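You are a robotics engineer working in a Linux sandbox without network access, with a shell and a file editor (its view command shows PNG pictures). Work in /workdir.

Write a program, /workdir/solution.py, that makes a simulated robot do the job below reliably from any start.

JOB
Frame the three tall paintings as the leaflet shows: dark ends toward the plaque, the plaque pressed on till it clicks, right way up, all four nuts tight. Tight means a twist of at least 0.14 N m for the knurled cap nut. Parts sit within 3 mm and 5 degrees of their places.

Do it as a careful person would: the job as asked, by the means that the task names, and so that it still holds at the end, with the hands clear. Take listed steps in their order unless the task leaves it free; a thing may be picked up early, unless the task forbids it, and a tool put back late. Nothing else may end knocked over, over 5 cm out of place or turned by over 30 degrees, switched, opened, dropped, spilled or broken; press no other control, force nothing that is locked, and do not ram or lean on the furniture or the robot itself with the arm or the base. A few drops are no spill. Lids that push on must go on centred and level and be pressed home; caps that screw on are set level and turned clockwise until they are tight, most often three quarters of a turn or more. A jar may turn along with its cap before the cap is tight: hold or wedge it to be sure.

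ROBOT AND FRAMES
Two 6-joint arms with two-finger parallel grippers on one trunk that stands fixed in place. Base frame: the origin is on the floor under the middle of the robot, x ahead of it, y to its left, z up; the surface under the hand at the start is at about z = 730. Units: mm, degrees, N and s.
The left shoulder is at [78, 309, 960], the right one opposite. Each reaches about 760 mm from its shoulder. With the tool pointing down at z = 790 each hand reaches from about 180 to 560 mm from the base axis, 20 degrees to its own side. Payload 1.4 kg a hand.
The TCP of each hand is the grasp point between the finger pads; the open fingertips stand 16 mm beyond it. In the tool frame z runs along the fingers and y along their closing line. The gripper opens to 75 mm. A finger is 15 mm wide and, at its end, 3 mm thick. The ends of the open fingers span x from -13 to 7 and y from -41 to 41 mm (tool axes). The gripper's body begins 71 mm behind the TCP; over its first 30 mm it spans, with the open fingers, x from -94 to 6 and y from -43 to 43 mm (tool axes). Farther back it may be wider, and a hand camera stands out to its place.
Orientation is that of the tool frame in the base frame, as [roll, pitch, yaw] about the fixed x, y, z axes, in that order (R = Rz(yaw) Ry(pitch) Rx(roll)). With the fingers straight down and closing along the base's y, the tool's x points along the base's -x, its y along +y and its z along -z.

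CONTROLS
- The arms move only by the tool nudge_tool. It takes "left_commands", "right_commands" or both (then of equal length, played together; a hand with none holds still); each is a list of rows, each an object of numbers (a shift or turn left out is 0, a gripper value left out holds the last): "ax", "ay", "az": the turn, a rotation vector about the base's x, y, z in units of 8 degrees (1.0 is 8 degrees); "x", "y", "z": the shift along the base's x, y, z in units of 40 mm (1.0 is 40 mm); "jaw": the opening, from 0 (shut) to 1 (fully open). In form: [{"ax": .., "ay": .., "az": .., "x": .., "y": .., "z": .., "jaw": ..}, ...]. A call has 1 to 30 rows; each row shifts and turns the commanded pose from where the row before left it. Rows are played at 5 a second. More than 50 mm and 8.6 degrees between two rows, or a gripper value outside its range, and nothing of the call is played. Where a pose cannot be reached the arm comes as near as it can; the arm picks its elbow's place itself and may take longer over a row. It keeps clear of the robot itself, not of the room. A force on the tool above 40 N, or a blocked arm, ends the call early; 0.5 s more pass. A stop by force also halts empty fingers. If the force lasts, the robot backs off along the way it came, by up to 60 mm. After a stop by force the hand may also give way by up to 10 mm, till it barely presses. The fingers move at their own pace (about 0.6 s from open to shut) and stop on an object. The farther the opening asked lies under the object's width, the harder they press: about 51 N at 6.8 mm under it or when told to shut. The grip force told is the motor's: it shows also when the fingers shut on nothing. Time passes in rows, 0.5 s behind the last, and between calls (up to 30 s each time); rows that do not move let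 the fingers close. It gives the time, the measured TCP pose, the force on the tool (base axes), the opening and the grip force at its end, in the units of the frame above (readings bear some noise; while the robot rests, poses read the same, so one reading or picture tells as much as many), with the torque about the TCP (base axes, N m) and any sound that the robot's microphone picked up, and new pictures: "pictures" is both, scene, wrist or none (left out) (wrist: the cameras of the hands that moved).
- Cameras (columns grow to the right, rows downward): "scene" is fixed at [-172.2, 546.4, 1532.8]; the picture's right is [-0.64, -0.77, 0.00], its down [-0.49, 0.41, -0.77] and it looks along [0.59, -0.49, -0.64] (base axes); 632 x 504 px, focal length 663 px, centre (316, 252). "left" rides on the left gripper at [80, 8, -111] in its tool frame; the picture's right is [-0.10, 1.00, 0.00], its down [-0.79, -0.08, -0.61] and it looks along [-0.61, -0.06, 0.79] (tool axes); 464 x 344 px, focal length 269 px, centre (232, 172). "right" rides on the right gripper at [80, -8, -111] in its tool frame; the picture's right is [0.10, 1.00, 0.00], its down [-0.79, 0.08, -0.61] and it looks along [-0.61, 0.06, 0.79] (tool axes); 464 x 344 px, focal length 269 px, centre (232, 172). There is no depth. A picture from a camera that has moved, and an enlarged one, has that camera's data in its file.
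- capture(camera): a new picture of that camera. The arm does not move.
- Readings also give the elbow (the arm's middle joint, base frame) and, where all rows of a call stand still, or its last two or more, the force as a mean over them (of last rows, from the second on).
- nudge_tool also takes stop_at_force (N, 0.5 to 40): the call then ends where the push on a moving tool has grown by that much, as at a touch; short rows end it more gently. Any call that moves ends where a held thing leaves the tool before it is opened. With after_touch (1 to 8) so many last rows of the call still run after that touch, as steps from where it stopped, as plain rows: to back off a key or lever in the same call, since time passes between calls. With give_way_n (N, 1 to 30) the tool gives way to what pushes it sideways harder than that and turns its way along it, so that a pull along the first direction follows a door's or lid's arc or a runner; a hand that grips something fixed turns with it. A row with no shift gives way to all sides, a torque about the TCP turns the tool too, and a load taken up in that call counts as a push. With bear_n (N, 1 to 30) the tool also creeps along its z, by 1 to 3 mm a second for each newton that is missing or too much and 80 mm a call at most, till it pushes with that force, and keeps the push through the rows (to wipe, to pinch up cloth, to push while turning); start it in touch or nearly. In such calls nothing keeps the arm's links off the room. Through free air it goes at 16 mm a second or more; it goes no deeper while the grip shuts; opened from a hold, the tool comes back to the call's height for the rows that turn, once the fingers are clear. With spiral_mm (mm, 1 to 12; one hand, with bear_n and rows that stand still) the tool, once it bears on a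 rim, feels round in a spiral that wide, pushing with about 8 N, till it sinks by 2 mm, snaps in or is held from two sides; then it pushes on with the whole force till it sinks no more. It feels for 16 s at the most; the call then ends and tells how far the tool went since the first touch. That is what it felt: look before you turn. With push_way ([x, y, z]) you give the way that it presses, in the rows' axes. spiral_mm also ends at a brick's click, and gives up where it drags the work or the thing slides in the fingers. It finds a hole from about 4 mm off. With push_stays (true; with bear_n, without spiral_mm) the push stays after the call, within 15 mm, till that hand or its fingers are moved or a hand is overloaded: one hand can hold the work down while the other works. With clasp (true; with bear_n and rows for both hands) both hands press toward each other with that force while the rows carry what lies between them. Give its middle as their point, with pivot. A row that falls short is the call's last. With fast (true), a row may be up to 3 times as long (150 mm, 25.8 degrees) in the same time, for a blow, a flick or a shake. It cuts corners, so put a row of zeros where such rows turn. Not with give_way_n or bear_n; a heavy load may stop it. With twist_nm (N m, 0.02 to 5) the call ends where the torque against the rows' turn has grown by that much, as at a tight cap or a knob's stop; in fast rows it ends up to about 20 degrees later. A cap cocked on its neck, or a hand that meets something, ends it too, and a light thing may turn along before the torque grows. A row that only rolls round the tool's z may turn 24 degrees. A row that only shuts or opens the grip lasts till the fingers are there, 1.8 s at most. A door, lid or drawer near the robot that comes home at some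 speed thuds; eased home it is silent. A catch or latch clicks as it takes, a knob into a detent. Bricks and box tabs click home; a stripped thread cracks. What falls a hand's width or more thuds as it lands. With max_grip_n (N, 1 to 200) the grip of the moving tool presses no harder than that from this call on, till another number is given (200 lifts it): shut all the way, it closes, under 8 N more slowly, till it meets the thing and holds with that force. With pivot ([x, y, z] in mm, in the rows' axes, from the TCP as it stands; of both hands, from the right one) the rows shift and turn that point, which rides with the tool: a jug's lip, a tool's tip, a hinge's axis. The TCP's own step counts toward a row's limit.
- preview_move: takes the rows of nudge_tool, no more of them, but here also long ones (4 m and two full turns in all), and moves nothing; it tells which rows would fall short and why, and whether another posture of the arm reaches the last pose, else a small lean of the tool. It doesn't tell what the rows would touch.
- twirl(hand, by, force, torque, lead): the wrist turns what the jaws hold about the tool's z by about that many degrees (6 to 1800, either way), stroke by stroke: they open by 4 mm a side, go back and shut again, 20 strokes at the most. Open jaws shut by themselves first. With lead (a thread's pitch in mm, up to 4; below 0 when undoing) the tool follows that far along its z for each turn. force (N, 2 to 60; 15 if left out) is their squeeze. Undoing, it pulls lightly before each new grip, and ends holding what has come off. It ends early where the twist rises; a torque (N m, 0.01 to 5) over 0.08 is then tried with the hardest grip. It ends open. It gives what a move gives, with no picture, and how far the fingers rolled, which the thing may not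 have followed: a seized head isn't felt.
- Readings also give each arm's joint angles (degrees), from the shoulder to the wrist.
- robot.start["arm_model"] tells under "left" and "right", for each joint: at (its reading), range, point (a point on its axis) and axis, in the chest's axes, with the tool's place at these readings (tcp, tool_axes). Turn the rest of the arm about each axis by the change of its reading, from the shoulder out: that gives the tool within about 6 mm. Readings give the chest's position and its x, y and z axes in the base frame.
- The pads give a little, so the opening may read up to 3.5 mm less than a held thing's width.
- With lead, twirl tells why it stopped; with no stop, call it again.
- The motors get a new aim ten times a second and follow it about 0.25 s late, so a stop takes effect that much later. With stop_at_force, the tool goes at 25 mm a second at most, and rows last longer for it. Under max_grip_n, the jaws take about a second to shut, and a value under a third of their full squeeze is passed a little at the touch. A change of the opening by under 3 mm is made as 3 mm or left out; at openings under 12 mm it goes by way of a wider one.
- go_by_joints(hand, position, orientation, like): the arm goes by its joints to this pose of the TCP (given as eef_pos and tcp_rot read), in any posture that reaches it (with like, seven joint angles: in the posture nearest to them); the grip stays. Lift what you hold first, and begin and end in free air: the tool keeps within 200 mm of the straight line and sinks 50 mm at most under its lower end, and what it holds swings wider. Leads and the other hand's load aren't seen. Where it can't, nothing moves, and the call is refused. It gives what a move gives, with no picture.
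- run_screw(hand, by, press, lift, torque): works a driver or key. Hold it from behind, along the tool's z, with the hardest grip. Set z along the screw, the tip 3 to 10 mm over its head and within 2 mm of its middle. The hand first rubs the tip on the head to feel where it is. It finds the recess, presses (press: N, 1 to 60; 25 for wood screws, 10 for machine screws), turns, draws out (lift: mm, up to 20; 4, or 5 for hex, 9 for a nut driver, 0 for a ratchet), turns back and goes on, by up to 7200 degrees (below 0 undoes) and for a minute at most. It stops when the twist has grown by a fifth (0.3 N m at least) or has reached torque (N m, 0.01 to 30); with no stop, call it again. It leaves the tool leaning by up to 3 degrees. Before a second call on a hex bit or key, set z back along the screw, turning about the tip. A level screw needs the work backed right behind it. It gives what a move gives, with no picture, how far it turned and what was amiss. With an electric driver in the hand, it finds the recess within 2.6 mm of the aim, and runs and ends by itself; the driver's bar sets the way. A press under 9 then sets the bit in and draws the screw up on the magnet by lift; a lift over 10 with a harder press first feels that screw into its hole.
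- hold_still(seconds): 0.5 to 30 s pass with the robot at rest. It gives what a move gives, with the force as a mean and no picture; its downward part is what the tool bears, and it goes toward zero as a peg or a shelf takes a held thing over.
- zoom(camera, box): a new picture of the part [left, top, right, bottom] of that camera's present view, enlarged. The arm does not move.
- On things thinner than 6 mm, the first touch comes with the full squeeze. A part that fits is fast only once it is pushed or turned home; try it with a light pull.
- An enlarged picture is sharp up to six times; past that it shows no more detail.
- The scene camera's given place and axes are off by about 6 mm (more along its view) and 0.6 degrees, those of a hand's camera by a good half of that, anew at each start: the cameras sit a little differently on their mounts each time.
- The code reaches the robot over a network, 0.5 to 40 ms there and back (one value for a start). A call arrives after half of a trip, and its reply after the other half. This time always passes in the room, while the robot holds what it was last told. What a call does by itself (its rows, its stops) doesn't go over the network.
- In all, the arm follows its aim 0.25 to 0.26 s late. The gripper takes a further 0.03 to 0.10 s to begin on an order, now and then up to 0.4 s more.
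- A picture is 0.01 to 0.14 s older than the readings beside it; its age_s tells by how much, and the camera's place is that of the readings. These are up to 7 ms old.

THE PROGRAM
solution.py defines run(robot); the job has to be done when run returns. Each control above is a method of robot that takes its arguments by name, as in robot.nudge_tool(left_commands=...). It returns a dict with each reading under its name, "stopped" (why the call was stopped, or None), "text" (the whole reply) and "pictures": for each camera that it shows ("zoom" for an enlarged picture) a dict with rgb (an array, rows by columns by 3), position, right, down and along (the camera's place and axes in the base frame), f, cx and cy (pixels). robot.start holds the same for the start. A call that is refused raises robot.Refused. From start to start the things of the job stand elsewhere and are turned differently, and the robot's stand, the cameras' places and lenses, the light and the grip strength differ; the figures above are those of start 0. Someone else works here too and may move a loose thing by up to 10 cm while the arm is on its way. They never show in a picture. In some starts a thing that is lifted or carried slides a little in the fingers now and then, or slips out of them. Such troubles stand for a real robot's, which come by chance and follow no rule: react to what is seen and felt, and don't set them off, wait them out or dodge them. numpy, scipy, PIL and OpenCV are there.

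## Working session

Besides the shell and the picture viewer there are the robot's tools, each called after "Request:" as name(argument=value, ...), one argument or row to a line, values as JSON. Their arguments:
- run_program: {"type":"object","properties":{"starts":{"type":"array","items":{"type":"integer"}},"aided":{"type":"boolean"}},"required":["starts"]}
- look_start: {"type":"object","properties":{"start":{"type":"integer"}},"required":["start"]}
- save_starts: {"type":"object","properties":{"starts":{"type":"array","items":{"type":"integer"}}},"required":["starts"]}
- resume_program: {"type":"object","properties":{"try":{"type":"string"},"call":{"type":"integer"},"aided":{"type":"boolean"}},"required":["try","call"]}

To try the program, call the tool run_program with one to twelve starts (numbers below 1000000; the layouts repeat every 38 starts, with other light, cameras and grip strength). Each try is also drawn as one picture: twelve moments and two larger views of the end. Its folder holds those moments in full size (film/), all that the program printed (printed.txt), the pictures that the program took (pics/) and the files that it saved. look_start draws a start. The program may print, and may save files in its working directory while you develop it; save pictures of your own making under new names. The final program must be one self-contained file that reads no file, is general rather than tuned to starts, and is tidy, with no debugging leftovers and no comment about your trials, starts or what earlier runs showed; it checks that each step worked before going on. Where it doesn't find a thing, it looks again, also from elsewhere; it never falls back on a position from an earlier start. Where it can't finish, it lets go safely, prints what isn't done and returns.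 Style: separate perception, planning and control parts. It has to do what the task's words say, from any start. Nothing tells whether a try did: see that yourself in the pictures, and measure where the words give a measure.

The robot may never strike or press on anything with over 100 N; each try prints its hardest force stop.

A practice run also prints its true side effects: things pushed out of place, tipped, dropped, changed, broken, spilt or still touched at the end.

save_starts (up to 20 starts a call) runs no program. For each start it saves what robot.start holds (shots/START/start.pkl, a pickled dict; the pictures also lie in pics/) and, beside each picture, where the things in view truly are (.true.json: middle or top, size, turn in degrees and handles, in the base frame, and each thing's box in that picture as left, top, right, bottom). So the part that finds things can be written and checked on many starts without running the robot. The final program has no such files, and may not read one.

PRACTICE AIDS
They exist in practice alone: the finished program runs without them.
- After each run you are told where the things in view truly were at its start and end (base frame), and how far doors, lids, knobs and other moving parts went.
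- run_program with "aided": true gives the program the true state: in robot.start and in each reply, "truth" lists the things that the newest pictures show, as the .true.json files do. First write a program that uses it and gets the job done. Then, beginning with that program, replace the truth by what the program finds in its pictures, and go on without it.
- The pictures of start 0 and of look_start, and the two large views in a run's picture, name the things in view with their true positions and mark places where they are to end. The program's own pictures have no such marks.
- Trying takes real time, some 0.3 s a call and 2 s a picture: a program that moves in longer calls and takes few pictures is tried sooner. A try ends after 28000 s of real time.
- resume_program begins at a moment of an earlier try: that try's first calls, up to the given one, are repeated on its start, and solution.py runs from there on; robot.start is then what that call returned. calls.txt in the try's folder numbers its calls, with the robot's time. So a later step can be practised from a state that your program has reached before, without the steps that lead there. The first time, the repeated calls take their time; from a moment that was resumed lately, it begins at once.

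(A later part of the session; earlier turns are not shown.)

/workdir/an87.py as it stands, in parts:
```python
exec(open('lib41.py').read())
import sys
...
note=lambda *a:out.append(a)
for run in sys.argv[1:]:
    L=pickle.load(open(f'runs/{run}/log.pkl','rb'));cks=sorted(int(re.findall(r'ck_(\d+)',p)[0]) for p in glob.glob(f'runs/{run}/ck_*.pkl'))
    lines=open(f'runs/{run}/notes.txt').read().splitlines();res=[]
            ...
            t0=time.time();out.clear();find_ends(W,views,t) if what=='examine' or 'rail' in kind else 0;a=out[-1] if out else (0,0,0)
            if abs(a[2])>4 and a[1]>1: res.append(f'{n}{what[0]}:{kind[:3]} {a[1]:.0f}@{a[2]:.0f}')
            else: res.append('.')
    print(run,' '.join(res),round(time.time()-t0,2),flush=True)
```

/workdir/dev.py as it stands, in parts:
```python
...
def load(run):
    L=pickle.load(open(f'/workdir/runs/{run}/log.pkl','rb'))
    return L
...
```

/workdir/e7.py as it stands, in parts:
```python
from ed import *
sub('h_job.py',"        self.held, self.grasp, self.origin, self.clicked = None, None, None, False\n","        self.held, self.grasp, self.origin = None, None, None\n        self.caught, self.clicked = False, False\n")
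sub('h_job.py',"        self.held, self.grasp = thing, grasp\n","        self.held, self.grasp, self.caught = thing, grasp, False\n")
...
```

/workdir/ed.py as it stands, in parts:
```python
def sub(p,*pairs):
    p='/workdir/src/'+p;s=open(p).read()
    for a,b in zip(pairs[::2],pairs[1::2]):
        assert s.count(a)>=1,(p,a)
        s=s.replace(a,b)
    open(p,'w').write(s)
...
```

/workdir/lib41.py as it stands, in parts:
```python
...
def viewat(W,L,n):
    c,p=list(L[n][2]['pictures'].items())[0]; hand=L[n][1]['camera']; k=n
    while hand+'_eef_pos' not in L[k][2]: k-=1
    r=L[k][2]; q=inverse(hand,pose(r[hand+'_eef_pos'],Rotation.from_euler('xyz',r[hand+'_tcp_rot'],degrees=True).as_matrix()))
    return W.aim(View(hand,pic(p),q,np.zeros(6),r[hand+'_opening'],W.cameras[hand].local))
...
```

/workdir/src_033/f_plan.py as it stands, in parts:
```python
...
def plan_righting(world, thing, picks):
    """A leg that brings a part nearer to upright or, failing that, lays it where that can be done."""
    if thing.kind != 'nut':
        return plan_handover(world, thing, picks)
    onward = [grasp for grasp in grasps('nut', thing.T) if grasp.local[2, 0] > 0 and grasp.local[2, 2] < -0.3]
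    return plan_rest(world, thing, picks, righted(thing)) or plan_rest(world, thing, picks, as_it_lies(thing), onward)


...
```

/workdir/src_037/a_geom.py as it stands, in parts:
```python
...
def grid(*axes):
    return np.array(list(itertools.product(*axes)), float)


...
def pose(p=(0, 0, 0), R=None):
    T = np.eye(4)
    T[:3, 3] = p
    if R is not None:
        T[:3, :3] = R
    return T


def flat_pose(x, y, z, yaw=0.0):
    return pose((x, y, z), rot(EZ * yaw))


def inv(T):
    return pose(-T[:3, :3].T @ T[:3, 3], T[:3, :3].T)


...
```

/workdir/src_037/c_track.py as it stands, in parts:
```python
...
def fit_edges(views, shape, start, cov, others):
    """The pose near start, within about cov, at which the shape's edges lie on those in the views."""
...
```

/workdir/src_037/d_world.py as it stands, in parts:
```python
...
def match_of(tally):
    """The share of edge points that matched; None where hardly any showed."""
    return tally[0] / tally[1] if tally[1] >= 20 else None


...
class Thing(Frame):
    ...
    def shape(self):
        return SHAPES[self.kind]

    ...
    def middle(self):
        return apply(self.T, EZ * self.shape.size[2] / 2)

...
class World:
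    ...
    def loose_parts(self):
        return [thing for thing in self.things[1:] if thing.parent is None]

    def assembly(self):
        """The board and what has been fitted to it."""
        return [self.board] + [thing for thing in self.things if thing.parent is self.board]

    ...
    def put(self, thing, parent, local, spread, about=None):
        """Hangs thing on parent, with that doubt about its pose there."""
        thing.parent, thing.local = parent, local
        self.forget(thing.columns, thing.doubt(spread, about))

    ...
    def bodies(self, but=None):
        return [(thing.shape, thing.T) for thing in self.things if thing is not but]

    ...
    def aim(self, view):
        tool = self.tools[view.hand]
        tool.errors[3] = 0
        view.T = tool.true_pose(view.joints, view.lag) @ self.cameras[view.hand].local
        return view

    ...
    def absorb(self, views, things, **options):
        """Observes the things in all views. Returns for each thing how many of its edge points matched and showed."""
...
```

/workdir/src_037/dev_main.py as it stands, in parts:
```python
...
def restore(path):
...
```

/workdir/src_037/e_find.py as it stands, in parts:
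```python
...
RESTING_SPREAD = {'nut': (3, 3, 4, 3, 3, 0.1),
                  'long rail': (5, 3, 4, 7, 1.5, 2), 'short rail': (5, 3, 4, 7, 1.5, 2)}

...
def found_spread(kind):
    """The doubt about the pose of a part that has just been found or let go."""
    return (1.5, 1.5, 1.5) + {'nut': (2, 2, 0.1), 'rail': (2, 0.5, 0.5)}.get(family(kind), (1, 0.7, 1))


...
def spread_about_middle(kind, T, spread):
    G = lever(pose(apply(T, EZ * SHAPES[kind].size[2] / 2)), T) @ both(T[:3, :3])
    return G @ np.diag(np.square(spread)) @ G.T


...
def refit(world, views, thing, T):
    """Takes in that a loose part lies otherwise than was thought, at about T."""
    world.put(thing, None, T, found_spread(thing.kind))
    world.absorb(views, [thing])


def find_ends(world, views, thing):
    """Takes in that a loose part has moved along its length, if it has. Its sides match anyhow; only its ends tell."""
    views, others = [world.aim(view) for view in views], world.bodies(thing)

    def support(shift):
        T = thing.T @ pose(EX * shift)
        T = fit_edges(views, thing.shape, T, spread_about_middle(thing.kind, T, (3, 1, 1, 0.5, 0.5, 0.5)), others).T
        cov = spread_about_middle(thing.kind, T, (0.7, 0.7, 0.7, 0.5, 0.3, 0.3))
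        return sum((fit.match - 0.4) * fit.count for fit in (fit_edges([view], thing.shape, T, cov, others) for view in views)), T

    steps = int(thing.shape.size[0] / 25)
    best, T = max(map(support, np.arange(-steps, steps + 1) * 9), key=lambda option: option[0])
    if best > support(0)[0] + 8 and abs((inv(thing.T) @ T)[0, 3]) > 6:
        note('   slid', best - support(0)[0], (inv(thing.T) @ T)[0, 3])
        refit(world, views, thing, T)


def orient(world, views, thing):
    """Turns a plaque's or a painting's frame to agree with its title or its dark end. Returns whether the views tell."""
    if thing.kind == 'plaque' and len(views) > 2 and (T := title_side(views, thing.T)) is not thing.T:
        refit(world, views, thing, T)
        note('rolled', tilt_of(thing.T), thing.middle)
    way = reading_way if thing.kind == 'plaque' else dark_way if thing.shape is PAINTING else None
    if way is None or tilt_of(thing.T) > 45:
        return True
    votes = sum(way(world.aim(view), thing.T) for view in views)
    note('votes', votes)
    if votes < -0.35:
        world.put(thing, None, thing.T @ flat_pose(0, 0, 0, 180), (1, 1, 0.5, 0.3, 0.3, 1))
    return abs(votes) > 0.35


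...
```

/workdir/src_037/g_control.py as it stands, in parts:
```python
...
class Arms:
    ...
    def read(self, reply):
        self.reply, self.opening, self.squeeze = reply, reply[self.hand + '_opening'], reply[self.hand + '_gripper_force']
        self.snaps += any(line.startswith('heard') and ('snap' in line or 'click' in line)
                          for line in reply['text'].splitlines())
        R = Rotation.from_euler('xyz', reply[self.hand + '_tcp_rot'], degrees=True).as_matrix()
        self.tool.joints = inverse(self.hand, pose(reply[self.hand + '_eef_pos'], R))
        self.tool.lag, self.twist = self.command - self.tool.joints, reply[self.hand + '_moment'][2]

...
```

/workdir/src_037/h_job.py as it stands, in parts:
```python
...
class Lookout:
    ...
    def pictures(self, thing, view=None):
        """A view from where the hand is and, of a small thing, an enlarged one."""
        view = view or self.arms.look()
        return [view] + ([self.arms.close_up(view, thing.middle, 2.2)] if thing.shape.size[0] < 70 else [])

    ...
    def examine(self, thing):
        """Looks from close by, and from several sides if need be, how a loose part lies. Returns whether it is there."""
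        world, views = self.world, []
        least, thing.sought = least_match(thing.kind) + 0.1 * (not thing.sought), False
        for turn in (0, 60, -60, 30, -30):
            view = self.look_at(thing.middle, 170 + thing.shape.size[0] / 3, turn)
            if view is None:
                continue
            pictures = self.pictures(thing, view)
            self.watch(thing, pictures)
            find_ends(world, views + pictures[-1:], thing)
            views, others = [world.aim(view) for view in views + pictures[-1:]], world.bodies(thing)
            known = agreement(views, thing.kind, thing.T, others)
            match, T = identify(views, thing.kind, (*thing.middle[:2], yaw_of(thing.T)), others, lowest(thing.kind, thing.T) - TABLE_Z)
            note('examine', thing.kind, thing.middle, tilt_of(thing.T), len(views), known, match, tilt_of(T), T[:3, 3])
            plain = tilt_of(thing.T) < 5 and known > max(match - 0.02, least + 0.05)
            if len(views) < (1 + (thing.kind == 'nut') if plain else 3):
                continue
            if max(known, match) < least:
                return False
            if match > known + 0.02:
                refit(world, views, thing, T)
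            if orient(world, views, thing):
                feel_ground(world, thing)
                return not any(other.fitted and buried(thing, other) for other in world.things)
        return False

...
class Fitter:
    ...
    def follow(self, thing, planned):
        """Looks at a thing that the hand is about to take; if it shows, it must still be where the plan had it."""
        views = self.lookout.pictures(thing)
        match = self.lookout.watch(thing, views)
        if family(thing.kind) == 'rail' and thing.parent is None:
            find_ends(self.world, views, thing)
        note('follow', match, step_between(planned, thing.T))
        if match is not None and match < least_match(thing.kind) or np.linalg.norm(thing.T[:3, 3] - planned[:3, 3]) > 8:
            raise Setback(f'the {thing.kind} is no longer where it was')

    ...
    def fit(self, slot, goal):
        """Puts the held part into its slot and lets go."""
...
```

View /workdir/v/a.png

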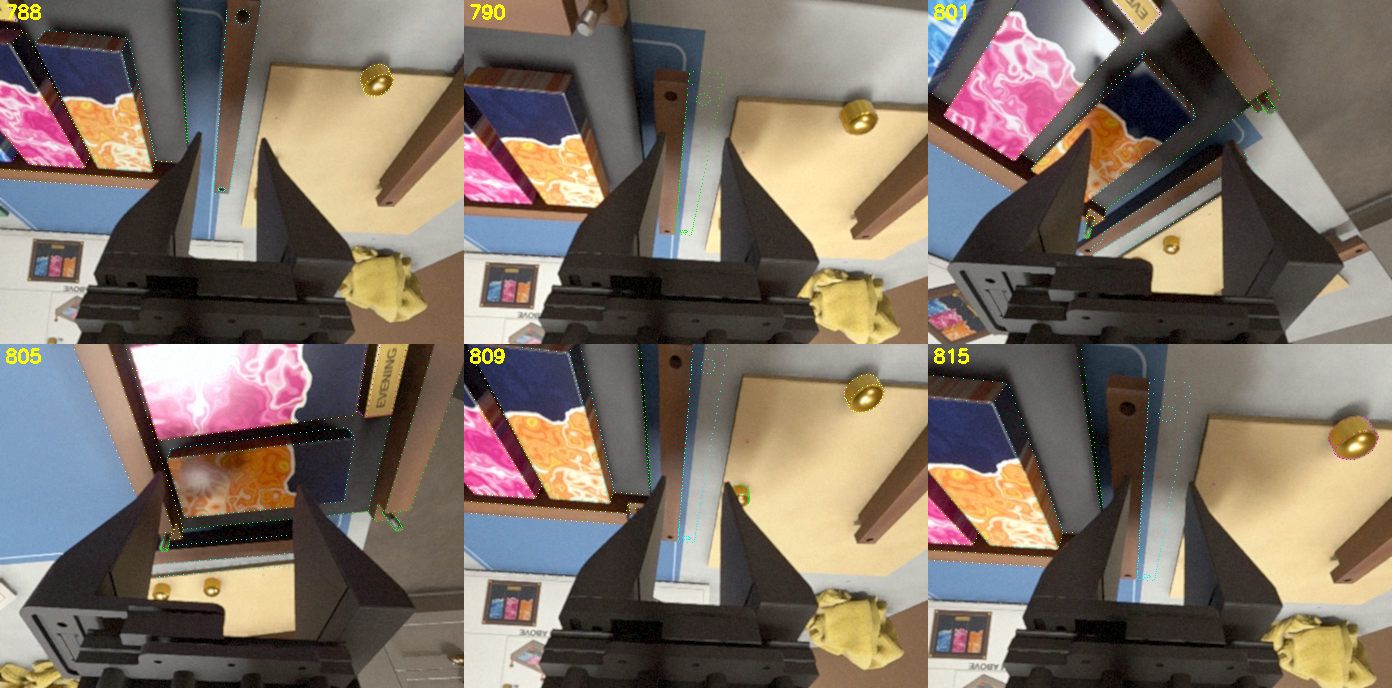

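```bash
cd /workdir && python3 - <<'E'
from ed import *
s=open('src/e_find.py').read()
a=s.index('def find_ends(');c=s.index('def orient(')
new='''def relocate(world, views, thing):
    """Takes in that a long part lies farther along or a little aside, if it does; some of its edges match either way."""
    views, others = [world.aim(view) for view in views], world.bodies(thing)

    def support(shift):
        T = thing.T @ pose(shift)
        T = fit_edges(views, thing.shape, T, spread_about_middle(thing.kind, T, (3, 2, 1, 0.5, 0.5, 0.5)), others).T
        cov = spread_about_middle(thing.kind, T, (0.7, 0.7, 0.7, 0.5, 0.3, 0.3))
        return sum((fit.match - 0.4) * fit.count for fit in (fit_edges([view], thing.shape, T, cov, others) for view in views)), T

    steps = int(thing.shape.size[0] / 25)
    shifts = np.r_[grid(np.arange(-steps, steps + 1) * 9, [0], [0]), grid([0], (-18, -11, 11, 18), [0])] if steps else np.zeros((1, 3))
    best, T = max(map(support, shifts), key=lambda option: option[0])
    if best > support(np.zeros(3))[0] + 8 and np.linalg.norm(T[:2, 3] - thing.T[:2, 3]) > 6:
        note('   slid', best - support(np.zeros(3))[0], (inv(thing.T) @ T)[0, 3], (inv(thing.T) @ T)[1, 3])
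        refit(world, views, thing, T)


'''
new=new.replace(" if steps else np.zeros((1, 3))","")
open('src/e_find.py','w').write(s[:a]+new+s[c:])
sub('h_job.py','''            find_ends(world, views + pictures[-1:], thing)
''','''            if thing.kind != 'nut':
                relocate(world, views + pictures[-1:], thing)
''','find_ends(self.world','relocate(self.world')
s=open('an87.py').read().replace('find_ends','relocate').replace("if abs(a[2])>4 and a[1]>1: res.append(f'{n}{what[0]}:{kind[:3]} {a[1]:.0f}@{a[2]:.0f}')","if a[1]>1: res.append(f'{n}{what[0]}:{kind[:3]} {a[1]:.0f}@{a[2]:.0f},{a[3]:.0f}')").replace("' '.join(res)","''.join(res)")
open('an87.py','w').write(s)
E
./build.sh exp20
cat > an91.py <<'E'
exec(open('lib41.py').read()); note=lambda *a:print(*a)
run='037_start121';L=pickle.load(open(f'runs/{run}/log.pkl','rb'));cks=sorted(int(re.findall(r'ck_(\d+)',p)[0]) for p in glob.glob(f'runs/{run}/ck_*.pkl'))
W=restore(f'runs/{run}/ck_{max(c for c in cks if c<775)}.pkl').world
t=min((t for t in W.loose_parts() if t.kind=='short rail'),key=lambda t:t.middle[1])
W.put(t,None,flat_pose(440,73.6,730,1),found_spread('short rail'))
for ns in ([775],[775,779],[788],[790],[801],[801,805],[809]):
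    V=[viewat(W,L,n) for n in ns];r=W.absorb(V[-1:],W.assembly()+[t],restless=True);relocate(W,V,t);print(ns,t.middle,match_of(r[-1]))
E
python3 an91.py
python3 an87.py 035_start106 035_start102 035_start104 035_start94 035_start111 035_start86 037_start114 037_start115 037_start116 037_start117 > /tmp/a.txt & python3 an87.py 035_start101 035_start105 035_start107 035_start109 037_start118 037_start119 037_start120 037_start122 037_start123 037_start124; wait; cat /tmp/a.txt
```

```text
[775] [440.36  73.47 741.38] 0.8554192894874952
[775, 779] [440.06  73.55 741.58] 0.817204756532245
[788] [439.9   73.72 741.55] 0.8343197126954232
   slid 11.254074042882566 26.20412276020801 2.074271029358073
[790] [466.    75.85 740.85] 0.376077176773538
   slid 10.130407428405512 -0.23138878342666658 -16.126221883247318
[801] [466.32  59.34 739.67] 0.7422370804511933
[801, 805] [466.3   59.51 739.48] 0.7298361138827635
[809] [466.26  58.1  740.93] 0.766124159644063
035_start101 ............................................................. 0.47
035_start105 ................................................................. 0.46
035_start107 ............................................................ 0.46
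035_start109 ........................................................... 0.49
037_start118 ......................................................... 0.49
037_start119 .............................................................. 0.46
037_start120 ............................................................ 0.55
037_start122 .......................................................... 0.5
037_start123 ............................................................... 0.51
037_start124 ................................................................ 0.44
035_start106 ....................................506e:lon 33@30,5......1090e:lon 11@20,-1................... 0.48
035_start102 ............................................................ 0.46
035_start104 .............................................................. 0.48
035_start94 ................................................................. 0.48
035_start111 ............................................................................. 0.02
035_start86 ................................................................ 0.48
037_start114 .....170e:cle 15@-3,20174e:cle 14@-12,0...................................................... 0.51
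037_start115 ........................................................ 0.44
037_start116 ...........................................583e:pla 19@1,-19...623e:pla 9@-1,-15........................... 0.45
037_start117 .......................................................... 0.5
```

```bash
cd /workdir && python3 - <<'E'
from ed import *
sub('e_find.py',"if best > support(np.zeros(3))[0] + 8 and","if best > max(support(np.zeros(3))[0], 0) + 8 and")
E
./build.sh exp20; python3 an91.py; python3 an87.py 035_start106 037_start114 037_start116; source nn.sh;  n 037_start123 1300 1620 120 | grep -E 'stroke|landed|shaken|jumped|!!|=====' | head -30; n 037_start115 520 620 130 | grep -v -E "follow|align"
```

```text
[775] [440.36  73.47 741.38] 0.8554192894874952
[775, 779] [440.06  73.55 741.58] 0.817204756532245
[788] [439.9   73.72 741.55] 0.8343197126954232
   slid 11.254074042882566 26.20412276020801 2.074271029358073
[790] [466.    75.85 740.85] 0.376077176773538
   slid 10.130407428405512 -0.23138878342666658 -16.126221883247318
[801] [466.32  59.34 739.67] 0.7422370804511933
[801, 805] [466.3   59.51 739.48] 0.7298361138827635
[809] [466.26  58.1  740.93] 0.766124159644063
035_start106 ....................................506e:lon 33@30,5......1090e:lon 11@20,-1................... 0.46
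037_start114 ............................................................. 0.42
037_start116 ........................................................................... 0.45
[1316] landed 0.55 [0.33 0.78 6.2  2.65 0.66 1.11] [-0.2   1.17  0.72  0.09]
[1322] strokes right 120 -16
[1340] stroke 6.11 [0.1] 17.7 178.97 [0. 0.]
[1355] stroke 5.94 [0.1] 17.1 178.99 [-0.22  0.16]
[1368] stroke 5.66 [0.11] 18.0 178.94 [-0.21  0.31]
[1382] stroke 5.44 [0.11] 17.4 178.97 [-0.14  0.3 ]
[1394] stroke 5.24 [0.15] 17.1 178.89 [-0.08  0.35]
[1408] stroke 5.1 [0.08] 18.0 178.94 [-0.04  0.3 ]
[1424] stroke 4.81 [0.08] 17.1 178.88 [-0.01  0.41]
[1439] stroke 4.63 [0.11] 17.7 178.86 [-0.11  0.4 ]
[1451] stroke 4.3 [0.13] 18.0 178.78 [-0.17  0.52]
[1463] stroke 4.01 [0.1] 17.1 178.87 [-0.12  0.51]
[1475] stroke 3.77 [0.11] 18.0 178.92 [-0.05  0.35]
[1487] stroke 3.51 [0.08] 17.7 178.89 [0.15 0.47]
[1501] stroke 3.23 [0.13] 17.1 179.01 [0.31 0.32]
[1524] stroke 2.86 [0.09 0.09 0.13 0.08 0.09 0.11 0.11 0.08] 18.0 179.05 [0.54 0.38]
[1547] stroke 2.67 [0.1  0.12 0.12 0.1  0.11 0.1  0.08 0.11] 17.4 179.05 [0.68 0.36]
[1569] stroke 2.28 [0.1  0.1  0.1  0.11 0.12 0.12 0.06 0.07] 17.1 179.02 [0.54 0.45]
[1590] stroke 1.91 [0.06 0.09 0.09 0.13 0.12 0.07 0.1  0.08] 18.0 178.98 [0.58 0.47]
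[1610] stroke 1.67 [0.15 0.08 0.09 0.1  0.09 0.12 0.16 0.19] 17.1 179.01 [0.76 0.55]
[529] landed 0.59 [-0.45 -0.4   3.54  0.63  1.25  0.18] [ 0.34 -1.55 -1.15  0.19]
[532] shaken 0.58 [-0.74 -0.42  3.02  0.72  1.43  0.09] [ 0.44 -1.63 -0.98  0.21]
[532] RETRY
[541] landed 0.58 [-0.94 -0.33  3.38  0.71  1.42 -0.45] [ 0.55 -1.73 -0.86  0.22]
[544] shaken 0.58 [-0.94 -0.32  3.33  0.69  1.34 -0.47] [ 0.58 -1.79 -0.91  0.23]
[544] RETRY
[556] landed 0.59 [2.46 0.91 7.8  1.27 0.14 0.21] [ 0.64 -1.89 -0.91  0.23]
[559] shaken 0.55 [2.45 0.87 7.79 1.28 0.29 0.32] [ 0.71 -1.98 -0.76  0.24]
[559] RETRY
[577] landed 0.58 [-1.26 -0.21  3.95  0.07  0.17  0.37] [ 0.7  -1.95 -0.78  0.24]
[580] shaken 0.62 [-1.12 -0.15  2.97  0.03 -0.    0.37] [ 0.66 -1.89 -0.89  0.24]
[584] !! nudge_tool None ['heard: snap']
[595] seated? 0.63 [ 0.07  0.21  0.58  1.1  -0.12  0.57]
[595] CHECKPOINT plaque t 734.5 cpu 67.83
[604] examine long rail [415.18 391.15 749.92] 0.38 1 0.83 0.83 0.79 [415.23 391.26 738.21]
[604]    ground long rail [ 0.08 -0.37 -0.05]
[604] ===== long rail left True 0.65 32.0 0 [392.05 120.48 740.07] 0.08
[620] lifted 0.83  [-0.6   0.31 -1.02  0.02]
```

```bash
cd /workdir && grep -ho "heard: [a-z ,]*" runs/03[3-7]_*/notes.txt | sort | uniq -c; grep -h -B1 -A1 "heard: [^s]" runs/03[5-7]_*/notes.txt | cut -c1-160 | head -20; ./final.sh /tmp/final.py; wc /tmp/final.py; cat final.sh; sed -n 1,224p src/b_shapes.py
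```

```text
     36 heard: snap
  2459  15140 121614 /tmp/final.py
  2459  15140 121614 /tmp/final.py
#!/bin/bash
# the final file: the sources without the dev notes
cd /workdir; cat src/[a-h]_*.py | grep -v '^ *note(' > ${1:-solution.py}; python3 -m pyflakes ${1:-solution.py}; python3 -c "exec(open('${1:-solution.py}').read())"; grep -n 'note' ${1:-solution.py}; wc ${1:-solution.py}

# ======================================================================
# Shapes of the parts. Each part's origin is the middle of its underside, x along its length.
# ======================================================================


class Shape:
    """Convex solids, which hide what lies behind them, and the edges that show in a picture."""

    def __init__(self, size):
        self.size = np.array(size, float)
        self.normals, self.offsets = np.zeros((0, 8, 3)), np.zeros((0, 8))
        self.points, self.tangents = np.zeros((0, 3)), np.zeros((0, 3))
        self.turned, self.domes = [], []

    def solid(self, normals, offsets):
        order = np.arange(8) % len(offsets)
        self.normals = np.concatenate([self.normals, [np.asarray(normals, float)[order]]])
        self.offsets = np.concatenate([self.offsets, [np.asarray(offsets, float)[order]]])

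    def box(self, low, high):
        self.solid(np.r_[np.eye(3), -np.eye(3)], np.r_[high, -np.array(low)])

    def line(self, a, b, spacing):
        a, b = np.array(a, float), np.array(b, float)
        n = max(1, round(np.linalg.norm(b - a) / spacing))
        self.points = np.r_[self.points, a + np.outer((np.arange(n) + 0.5) / n, b - a)]
        self.tangents = np.r_[self.tangents, np.tile(unit(b - a), (n, 1))]

    def loop(self, corners, spacing):
        for a, b in zip(corners, np.roll(corners, -1, axis=0)):
            self.line(a, b, spacing)

    def ring(self, x, y, z, radius, n=10):
        a = np.arange(n) * 2 * np.pi / n
        self.points = np.r_[self.points, np.c_[x + radius * np.cos(a), y + radius * np.sin(a), np.full(n, z)]]
        self.tangents = np.r_[self.tangents, np.c_[-np.sin(a), np.cos(a), np.zeros(n)]]

    def prism(self, outline, width, spacing):
        """Edges of an outline in x and z that is drawn out along y."""
        for y in (-width / 2, width / 2):
            self.loop([(x, y, z) for x, z in outline], spacing)
        for x, z in outline:
            self.line((x, -width / 2, z), (x, width / 2, z), min(spacing, 4))

    def block(self, length, width, height, spacing):
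        self.box((-length / 2, -width / 2, 0), (length / 2, width / 2, height))
        self.prism([(-length / 2, 0), (length / 2, 0), (length / 2, height), (-length / 2, height)], width, spacing)

    def post(self, x, y, low, high, radius, levels=0):
        """An upright cylinder; its two sides show at so many levels."""
        a = np.arange(6) * np.pi / 3
        normals = np.r_[np.c_[np.cos(a), np.sin(a), np.zeros(6)], [EZ, -EZ]]
        self.solid(normals, np.r_[normals[:6] @ (x, y, 0) + 0.87 * radius, high, -low])
        self.turned += [(x, y, low + (high - low) * (i + 0.5) / levels, radius) for i in range(levels)]

    def dome(self, z, radius, height):
        self.domes.append((EZ * z, np.array([radius, radius, height])))
        for share in (0.45, 0.7, 0.9):
            self.post(0, 0, z - 1, z + share * height, radius * np.sqrt(1 - share ** 2))

    def attach(self, other, T):
        """Adds the solids and edges of another, upright shape that stands at T."""
        normals = other.normals @ T[:3, :3].T
        self.normals, self.offsets = np.r_[self.normals, normals], np.r_[self.offsets, other.offsets + normals @ T[:3, 3]]
        self.points = np.r_[self.points, apply(T, other.points)]
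        self.tangents = np.r_[self.tangents, other.tangents @ T[:3, :3].T]
        self.turned += [(*apply(T, np.array(point)), radius) for *point, radius in other.turned]
        self.domes += [(apply(T, centre), radii) for centre, radii in other.domes]

    def edges(self, eye):
        """Edge points and their directions as seen from eye (in the shape's frame), hidden ones included."""
        points, tangents = [self.points], [self.tangents]
        x, y, z, radius = np.reshape(self.turned, (-1, 4)).T
        c = radius / np.maximum(np.hypot(eye[0] - x, eye[1] - y), 1e-6)
        for side in (-1, 1):
            a = np.arctan2(eye[1] - y, eye[0] - x) + side * np.arccos(np.minimum(c, 1))
            points.append(np.c_[x + radius * np.cos(a), y + radius * np.sin(a), z][c < 1])
            tangents.append(np.tile(EZ, (len(points[-1]), 1)))
        for centre, radii in self.domes:
            u = unit(np.cross(eye - centre, EZ) + 1e-9)
            v = np.cross(u, unit((eye - centre) / radii))
            a = np.linspace(0.25, np.pi - 0.25, 12)[:, None]
            points.append(centre + radii * (u * np.cos(a) + v * np.sin(a)))
            tangents.append(radii / radii[0] * (v * np.cos(a) - u * np.sin(a)))
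        return np.concatenate(points), np.concatenate(tangents)

    def hides(self, points, eye, grow=-0.25):
        """Which points (in the shape's frame) have one of the solids between them and eye."""
        normals = self.normals.reshape(-1, 3)
        gap = (self.offsets.ravel() + grow - points @ normals.T).reshape(len(points), -1, 8)
        rate = ((eye - points) @ normals.T).reshape(gap.shape)
        rate[np.abs(rate) < 1e-9] = 1e-9
        t = gap / rate
        enter = np.where(rate < 0, t, 0).max(axis=2)
        leave = np.where(rate > 0, t, 1).min(axis=2)
        return (np.maximum(enter, 0) < leave).any(axis=1)

    def distance(self, points):
        """How far the nearest of the points (in the shape's frame) lies outside the solids, at least."""
        beyond = points @ self.normals.reshape(-1, 3).T - self.offsets.ravel()
        return beyond.reshape(len(points), -1, 8).max(axis=2).min()

    def corners(self):
        return grid((-0.5, 0.5), (-0.5, 0.5), (0, 1)) * self.size


TABLE_Z, TRAY_TOP, BOARD_TOP, PAINTING_TOP = 730.0, 8.0, 10.0, 33.0
COLUMNS, PEG_ROWS, PEG_TOP = (-64, 0, 64), (-25, 45), 20.0
PLAQUE_Y, PIN_TOP = -66.0, 17.0
STUD_X, STUD_Y, STUD_TOP = 110.0, 90.0, 44.0
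NUT_SEAT, THREAD_LENGTH, PITCH = 34.8, 5.6, 1.0


def board_shape():
    shape = Shape((238, 198, BOARD_TOP))
    shape.box((-119, -99, 0), (119, 99, BOARD_TOP))
    shape.prism([(-119, 2), (119, 2), (119, BOARD_TOP), (-119, BOARD_TOP)], 198, 6)
    for x, y in itertools.product(COLUMNS, PEG_ROWS):
        shape.post(x, y, BOARD_TOP, PEG_TOP - 1, 3.0, 3)
        shape.ring(x, y, PEG_TOP - 0.5, 2.6, 8)
    for x, y in itertools.product((-STUD_X, STUD_X), (-STUD_Y, STUD_Y)):
        shape.post(x, y, BOARD_TOP, STUD_TOP - 10, 2.75, 6)
        shape.post(x, y, STUD_TOP - 10, STUD_TOP - 1, 2.75, 6)
        shape.ring(x, y, STUD_TOP - 0.5, 2.4, 10)
    for x in (-20, 20):
        shape.post(x, PLAQUE_Y, BOARD_TOP, PIN_TOP - 1.5, 2.4, 2)
    for a, b in ((28.3, 5.6), (29.7, 7.0)):
        shape.loop([(x, PLAQUE_Y + y, BOARD_TOP) for x, y in ((-a, -b), (a, -b), (a, b), (-a, b))], 6)
    return shape


def block_shape(size, spacing, holes=()):
    shape = Shape(size)
    shape.block(*size, spacing)
    for x in holes:
        shape.ring(x, 0, size[2], 3.45, 12)
    return shape


def plaque_shape():
    """What shows of the plaque's top is its bright face, inside the bevel."""
    shape = block_shape((60, 16, 14), 3)
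    top = shape.points[:, 2] == 14
    shape.points[top, :2] = np.clip(shape.points[top, :2], (-29.15, -7.15), (29.15, 7.15))
    return shape


def rail_shape(length, tabs_low):
    shape = Shape((length, 18, 24))
    end, lap = length / 2, length / 2 - 18.5
    full, cut = (0, 24) if tabs_low else (24, 0)
    shape.box((-lap, -9, 0), (lap, 9, 24))
    shape.box((-end, -9, min(full, 12)), (end, 9, max(full, 12)))
    half = [(end, full), (end, 12), (lap, 12), (lap, cut)]
    shape.prism(half + [(-x, z) for x, z in half[::-1]], 18, 5)
    for x in (9 - end, end - 9):
        shape.ring(x, 0, max(full, 12), 3.85, 12)
        shape.ring(x, 0, min(full, 12), 3.85, 12)
    return shape


def nut_shape():
    shape = Shape((19, 19, 16))
    shape.post(0, 0, 0, 11, 9.4, 5)
    shape.dome(11, 8.7, 5)
    shape.ring(0, 0, 0.1, 9.4, 24)
    shape.ring(0, 0, 0.2, 3.2, 12)
    shape.ring(0, 0, 10.9, 9.4, 24)
    return shape


PAINTING = block_shape((120, 50, 16), 4)
SHAPES = {'board': board_shape(), 'cleat': block_shape((106, 36, 14), 4, (-35, 35)),
          'orange painting': PAINTING, 'pink painting': PAINTING, 'blue painting': PAINTING,
          'plaque': plaque_shape(), 'long rail': rail_shape(238, True),
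          'short rail': rail_shape(198, False), 'nut': nut_shape()}

# The hand, in its tool frame. A finger's sections: height over the tip, back edge, outer and inner face.
FINGER_TIP, FINGER_FRONT, FULL_OPENING = 16.0, 6.0, 75.0
FINGER_SECTIONS = np.array([(0, -8.5, 3.2, 0.5), (28, -36.5, 8.2, 1.2), (50, -58.5, 17.5, 2.2), (68, -94.0, 24.0, 2.2),
                            (88, -94.0, 26.0, 2.2)])
PAD = pose((-2, 0, 10))
PALM = grid((-94, 6), (-45, 45), (-64, -101))
HAND_BULK = np.r_[grid(np.linspace(-94, 6, 9), np.linspace(-43, 43, 8), [-71]),
                  grid(np.linspace(-94, 6, 9), (-50, 50), (-101, -150)),
                  grid((66, 78, 90, 102), (-20, -7, 7, 20), (-100, -134)), [(-44, 0, -240)]]


def finger_sections(opening):
    """For each of the two fingers, the corners of its sections."""
    return np.array([[[(x, side * (opening / 2 + y), FINGER_TIP - up) for x in (back, FINGER_FRONT) for y in faces]
                      for up, back, *faces in FINGER_SECTIONS] for side in (-1, 1)])


@functools.lru_cache(maxsize=64)
def finger_points(opening):
    """Points all over the two fingers."""
    points = []
    for up in (0, 3, 6, 10, 14, 19, 25, 32, 40, 50, 60, 68):
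        back, thick = (np.interp(up, FINGER_SECTIONS[:, 0], FINGER_SECTIONS[:, k]) for k in (1, 2))
        across = np.array([-thick, 0, opening, opening + thick]) - opening / 2
        points.append(grid(np.linspace(back, FINGER_FRONT, 4 + up // 6), across, [FINGER_TIP - up]))
    return np.concatenate(points)


def open_hand_shape(hand):
    """The outline of the open hand as its own camera sees it."""
    shape = Shape((100, 120, 90))
    shape.box((-94, -43, -101), (-90, 43, -95))
    outline = [(6, 59.8, -45.5), (6, 45.7, -11.5), (6, 40.7, 15.8), (6, 38.0, 15.8), (-8.5, 38.4, 15.8), (-48.5, 41.2, -23.5)]
    for side in (-1, 1):
        corners = np.array(outline) * (1, side, 1)
        for a, b in zip(corners, corners[1:]):
            shape.line(a, b, 2)
    side = 1 if hand == 'left' else -1
    shape.line((6, 5 * side, -64), (6, 22 * side, -64), 2)
    return shape


def camera_in_tool(hand):
    side = 1 if hand == 'left' else -1
    R = rot(EZ * 5.6 * side) @ rot(EY * -37.7) @ rot(EZ * 90)
    return pose(rot(EZ * 5.6 * side) @ (80.8, -0.4 * side, -110.7), R)
python3.13: No module named pyflakes
```

```bash
cd /workdir && cat final.sh build.sh && ls && wc -l src/*.py
```

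```text
#!/bin/bash
# the final file: the sources without the dev notes
cd /workdir; cat src/[a-h]_*.py | grep -v '^ *note(' > ${1:-solution.py}; python3 -m pyflakes ${1:-solution.py}; python3 -c "exec(open('${1:-solution.py}').read())"; grep -n 'note' ${1:-solution.py}; wc ${1:-solution.py}
#!/bin/bash
cd /workdir; (echo "import os; os.environ['OPENBLAS_NUM_THREADS']='1'"; cat src/[a-h]_*.py src/dev_main.py src/$1.py) > solution.py; python3 -m pyflakes solution.py 2>/dev/null | head; python3 -c "exec(open('solution.py').read())"
an1.py
an10.py
an11.py
an12.py
an13.py
an14.py
an15.py
an16.py
an17.py
an18.py
an19.py
an2.py
an20.py
an21.py
an22.py
an23.py
an24.py
an25.py
an26.py
an27.py
an28.py
an29.py
an3.py
an30.py
an31.py
an32.py
an33.py
an34.py
an35.py
an36.py
an4.py
an40.py
an41.py
an5.py
an50.py
an51.py
an52.py
an53.py
an54.py
an55.py
an56.py
an5b.py
an6.py
an60.py
an61.py
an62.py
an63.py
an7.py
an70.py
an71.py
an72.py
an73.py
an74.py
an75.py
an76.py
an77.py
an78.py
an79.py
an8.py
an80.py
an81.py
an82.py
an83.py
an84.py
an85.py
an86.py
an87.py
an88.py
an89.py
an9.py
an90.py
an91.py
build.sh
cal.pkl
dev.py
devp.py
e1.py
e2.py
e3.py
e4.py
e5.py
e6.py
e7.py
ed.py
fake.py
final.sh
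fits.pkl
fits2.pkl
fits3.pkl
kin0.py
lay.py
lib41.py
lib53.py
mont.py
mp.py
nn.sh
pics
plot.py
pv.py
runs
shots
sm.py
solution.py
src
src_027
src_030
src_031
src_033
src_035
src_037
start0
truth.py
v
   146 src/a_geom.py
   224 src/b_shapes.py
   129 src/c_track.py
   272 src/d_world.py
    56 src/dev_fit.py
   101 src/dev_main.py
    17 src/dev_rec.py
   340 src/e_find.py
    20 src/exp10.py
    16 src/exp11.py
    16 src/exp12.py
    13 src/exp13.py
    17 src/exp14.py
    34 src/exp15.py
    31 src/exp16.py
    31 src/exp17.py
    22 src/exp18.py
    22 src/exp19.py
    46 src/exp2.py
    27 src/exp20.py
    46 src/exp3.py
    43 src/exp4.py
    53 src/exp5.py
    33 src/exp6.py
    11 src/exp7.py
    14 src/exp8.py
    15 src/exp9.py
   489 src/f_plan.py
   206 src/g_control.py
   675 src/h_job.py
  3165 total
```

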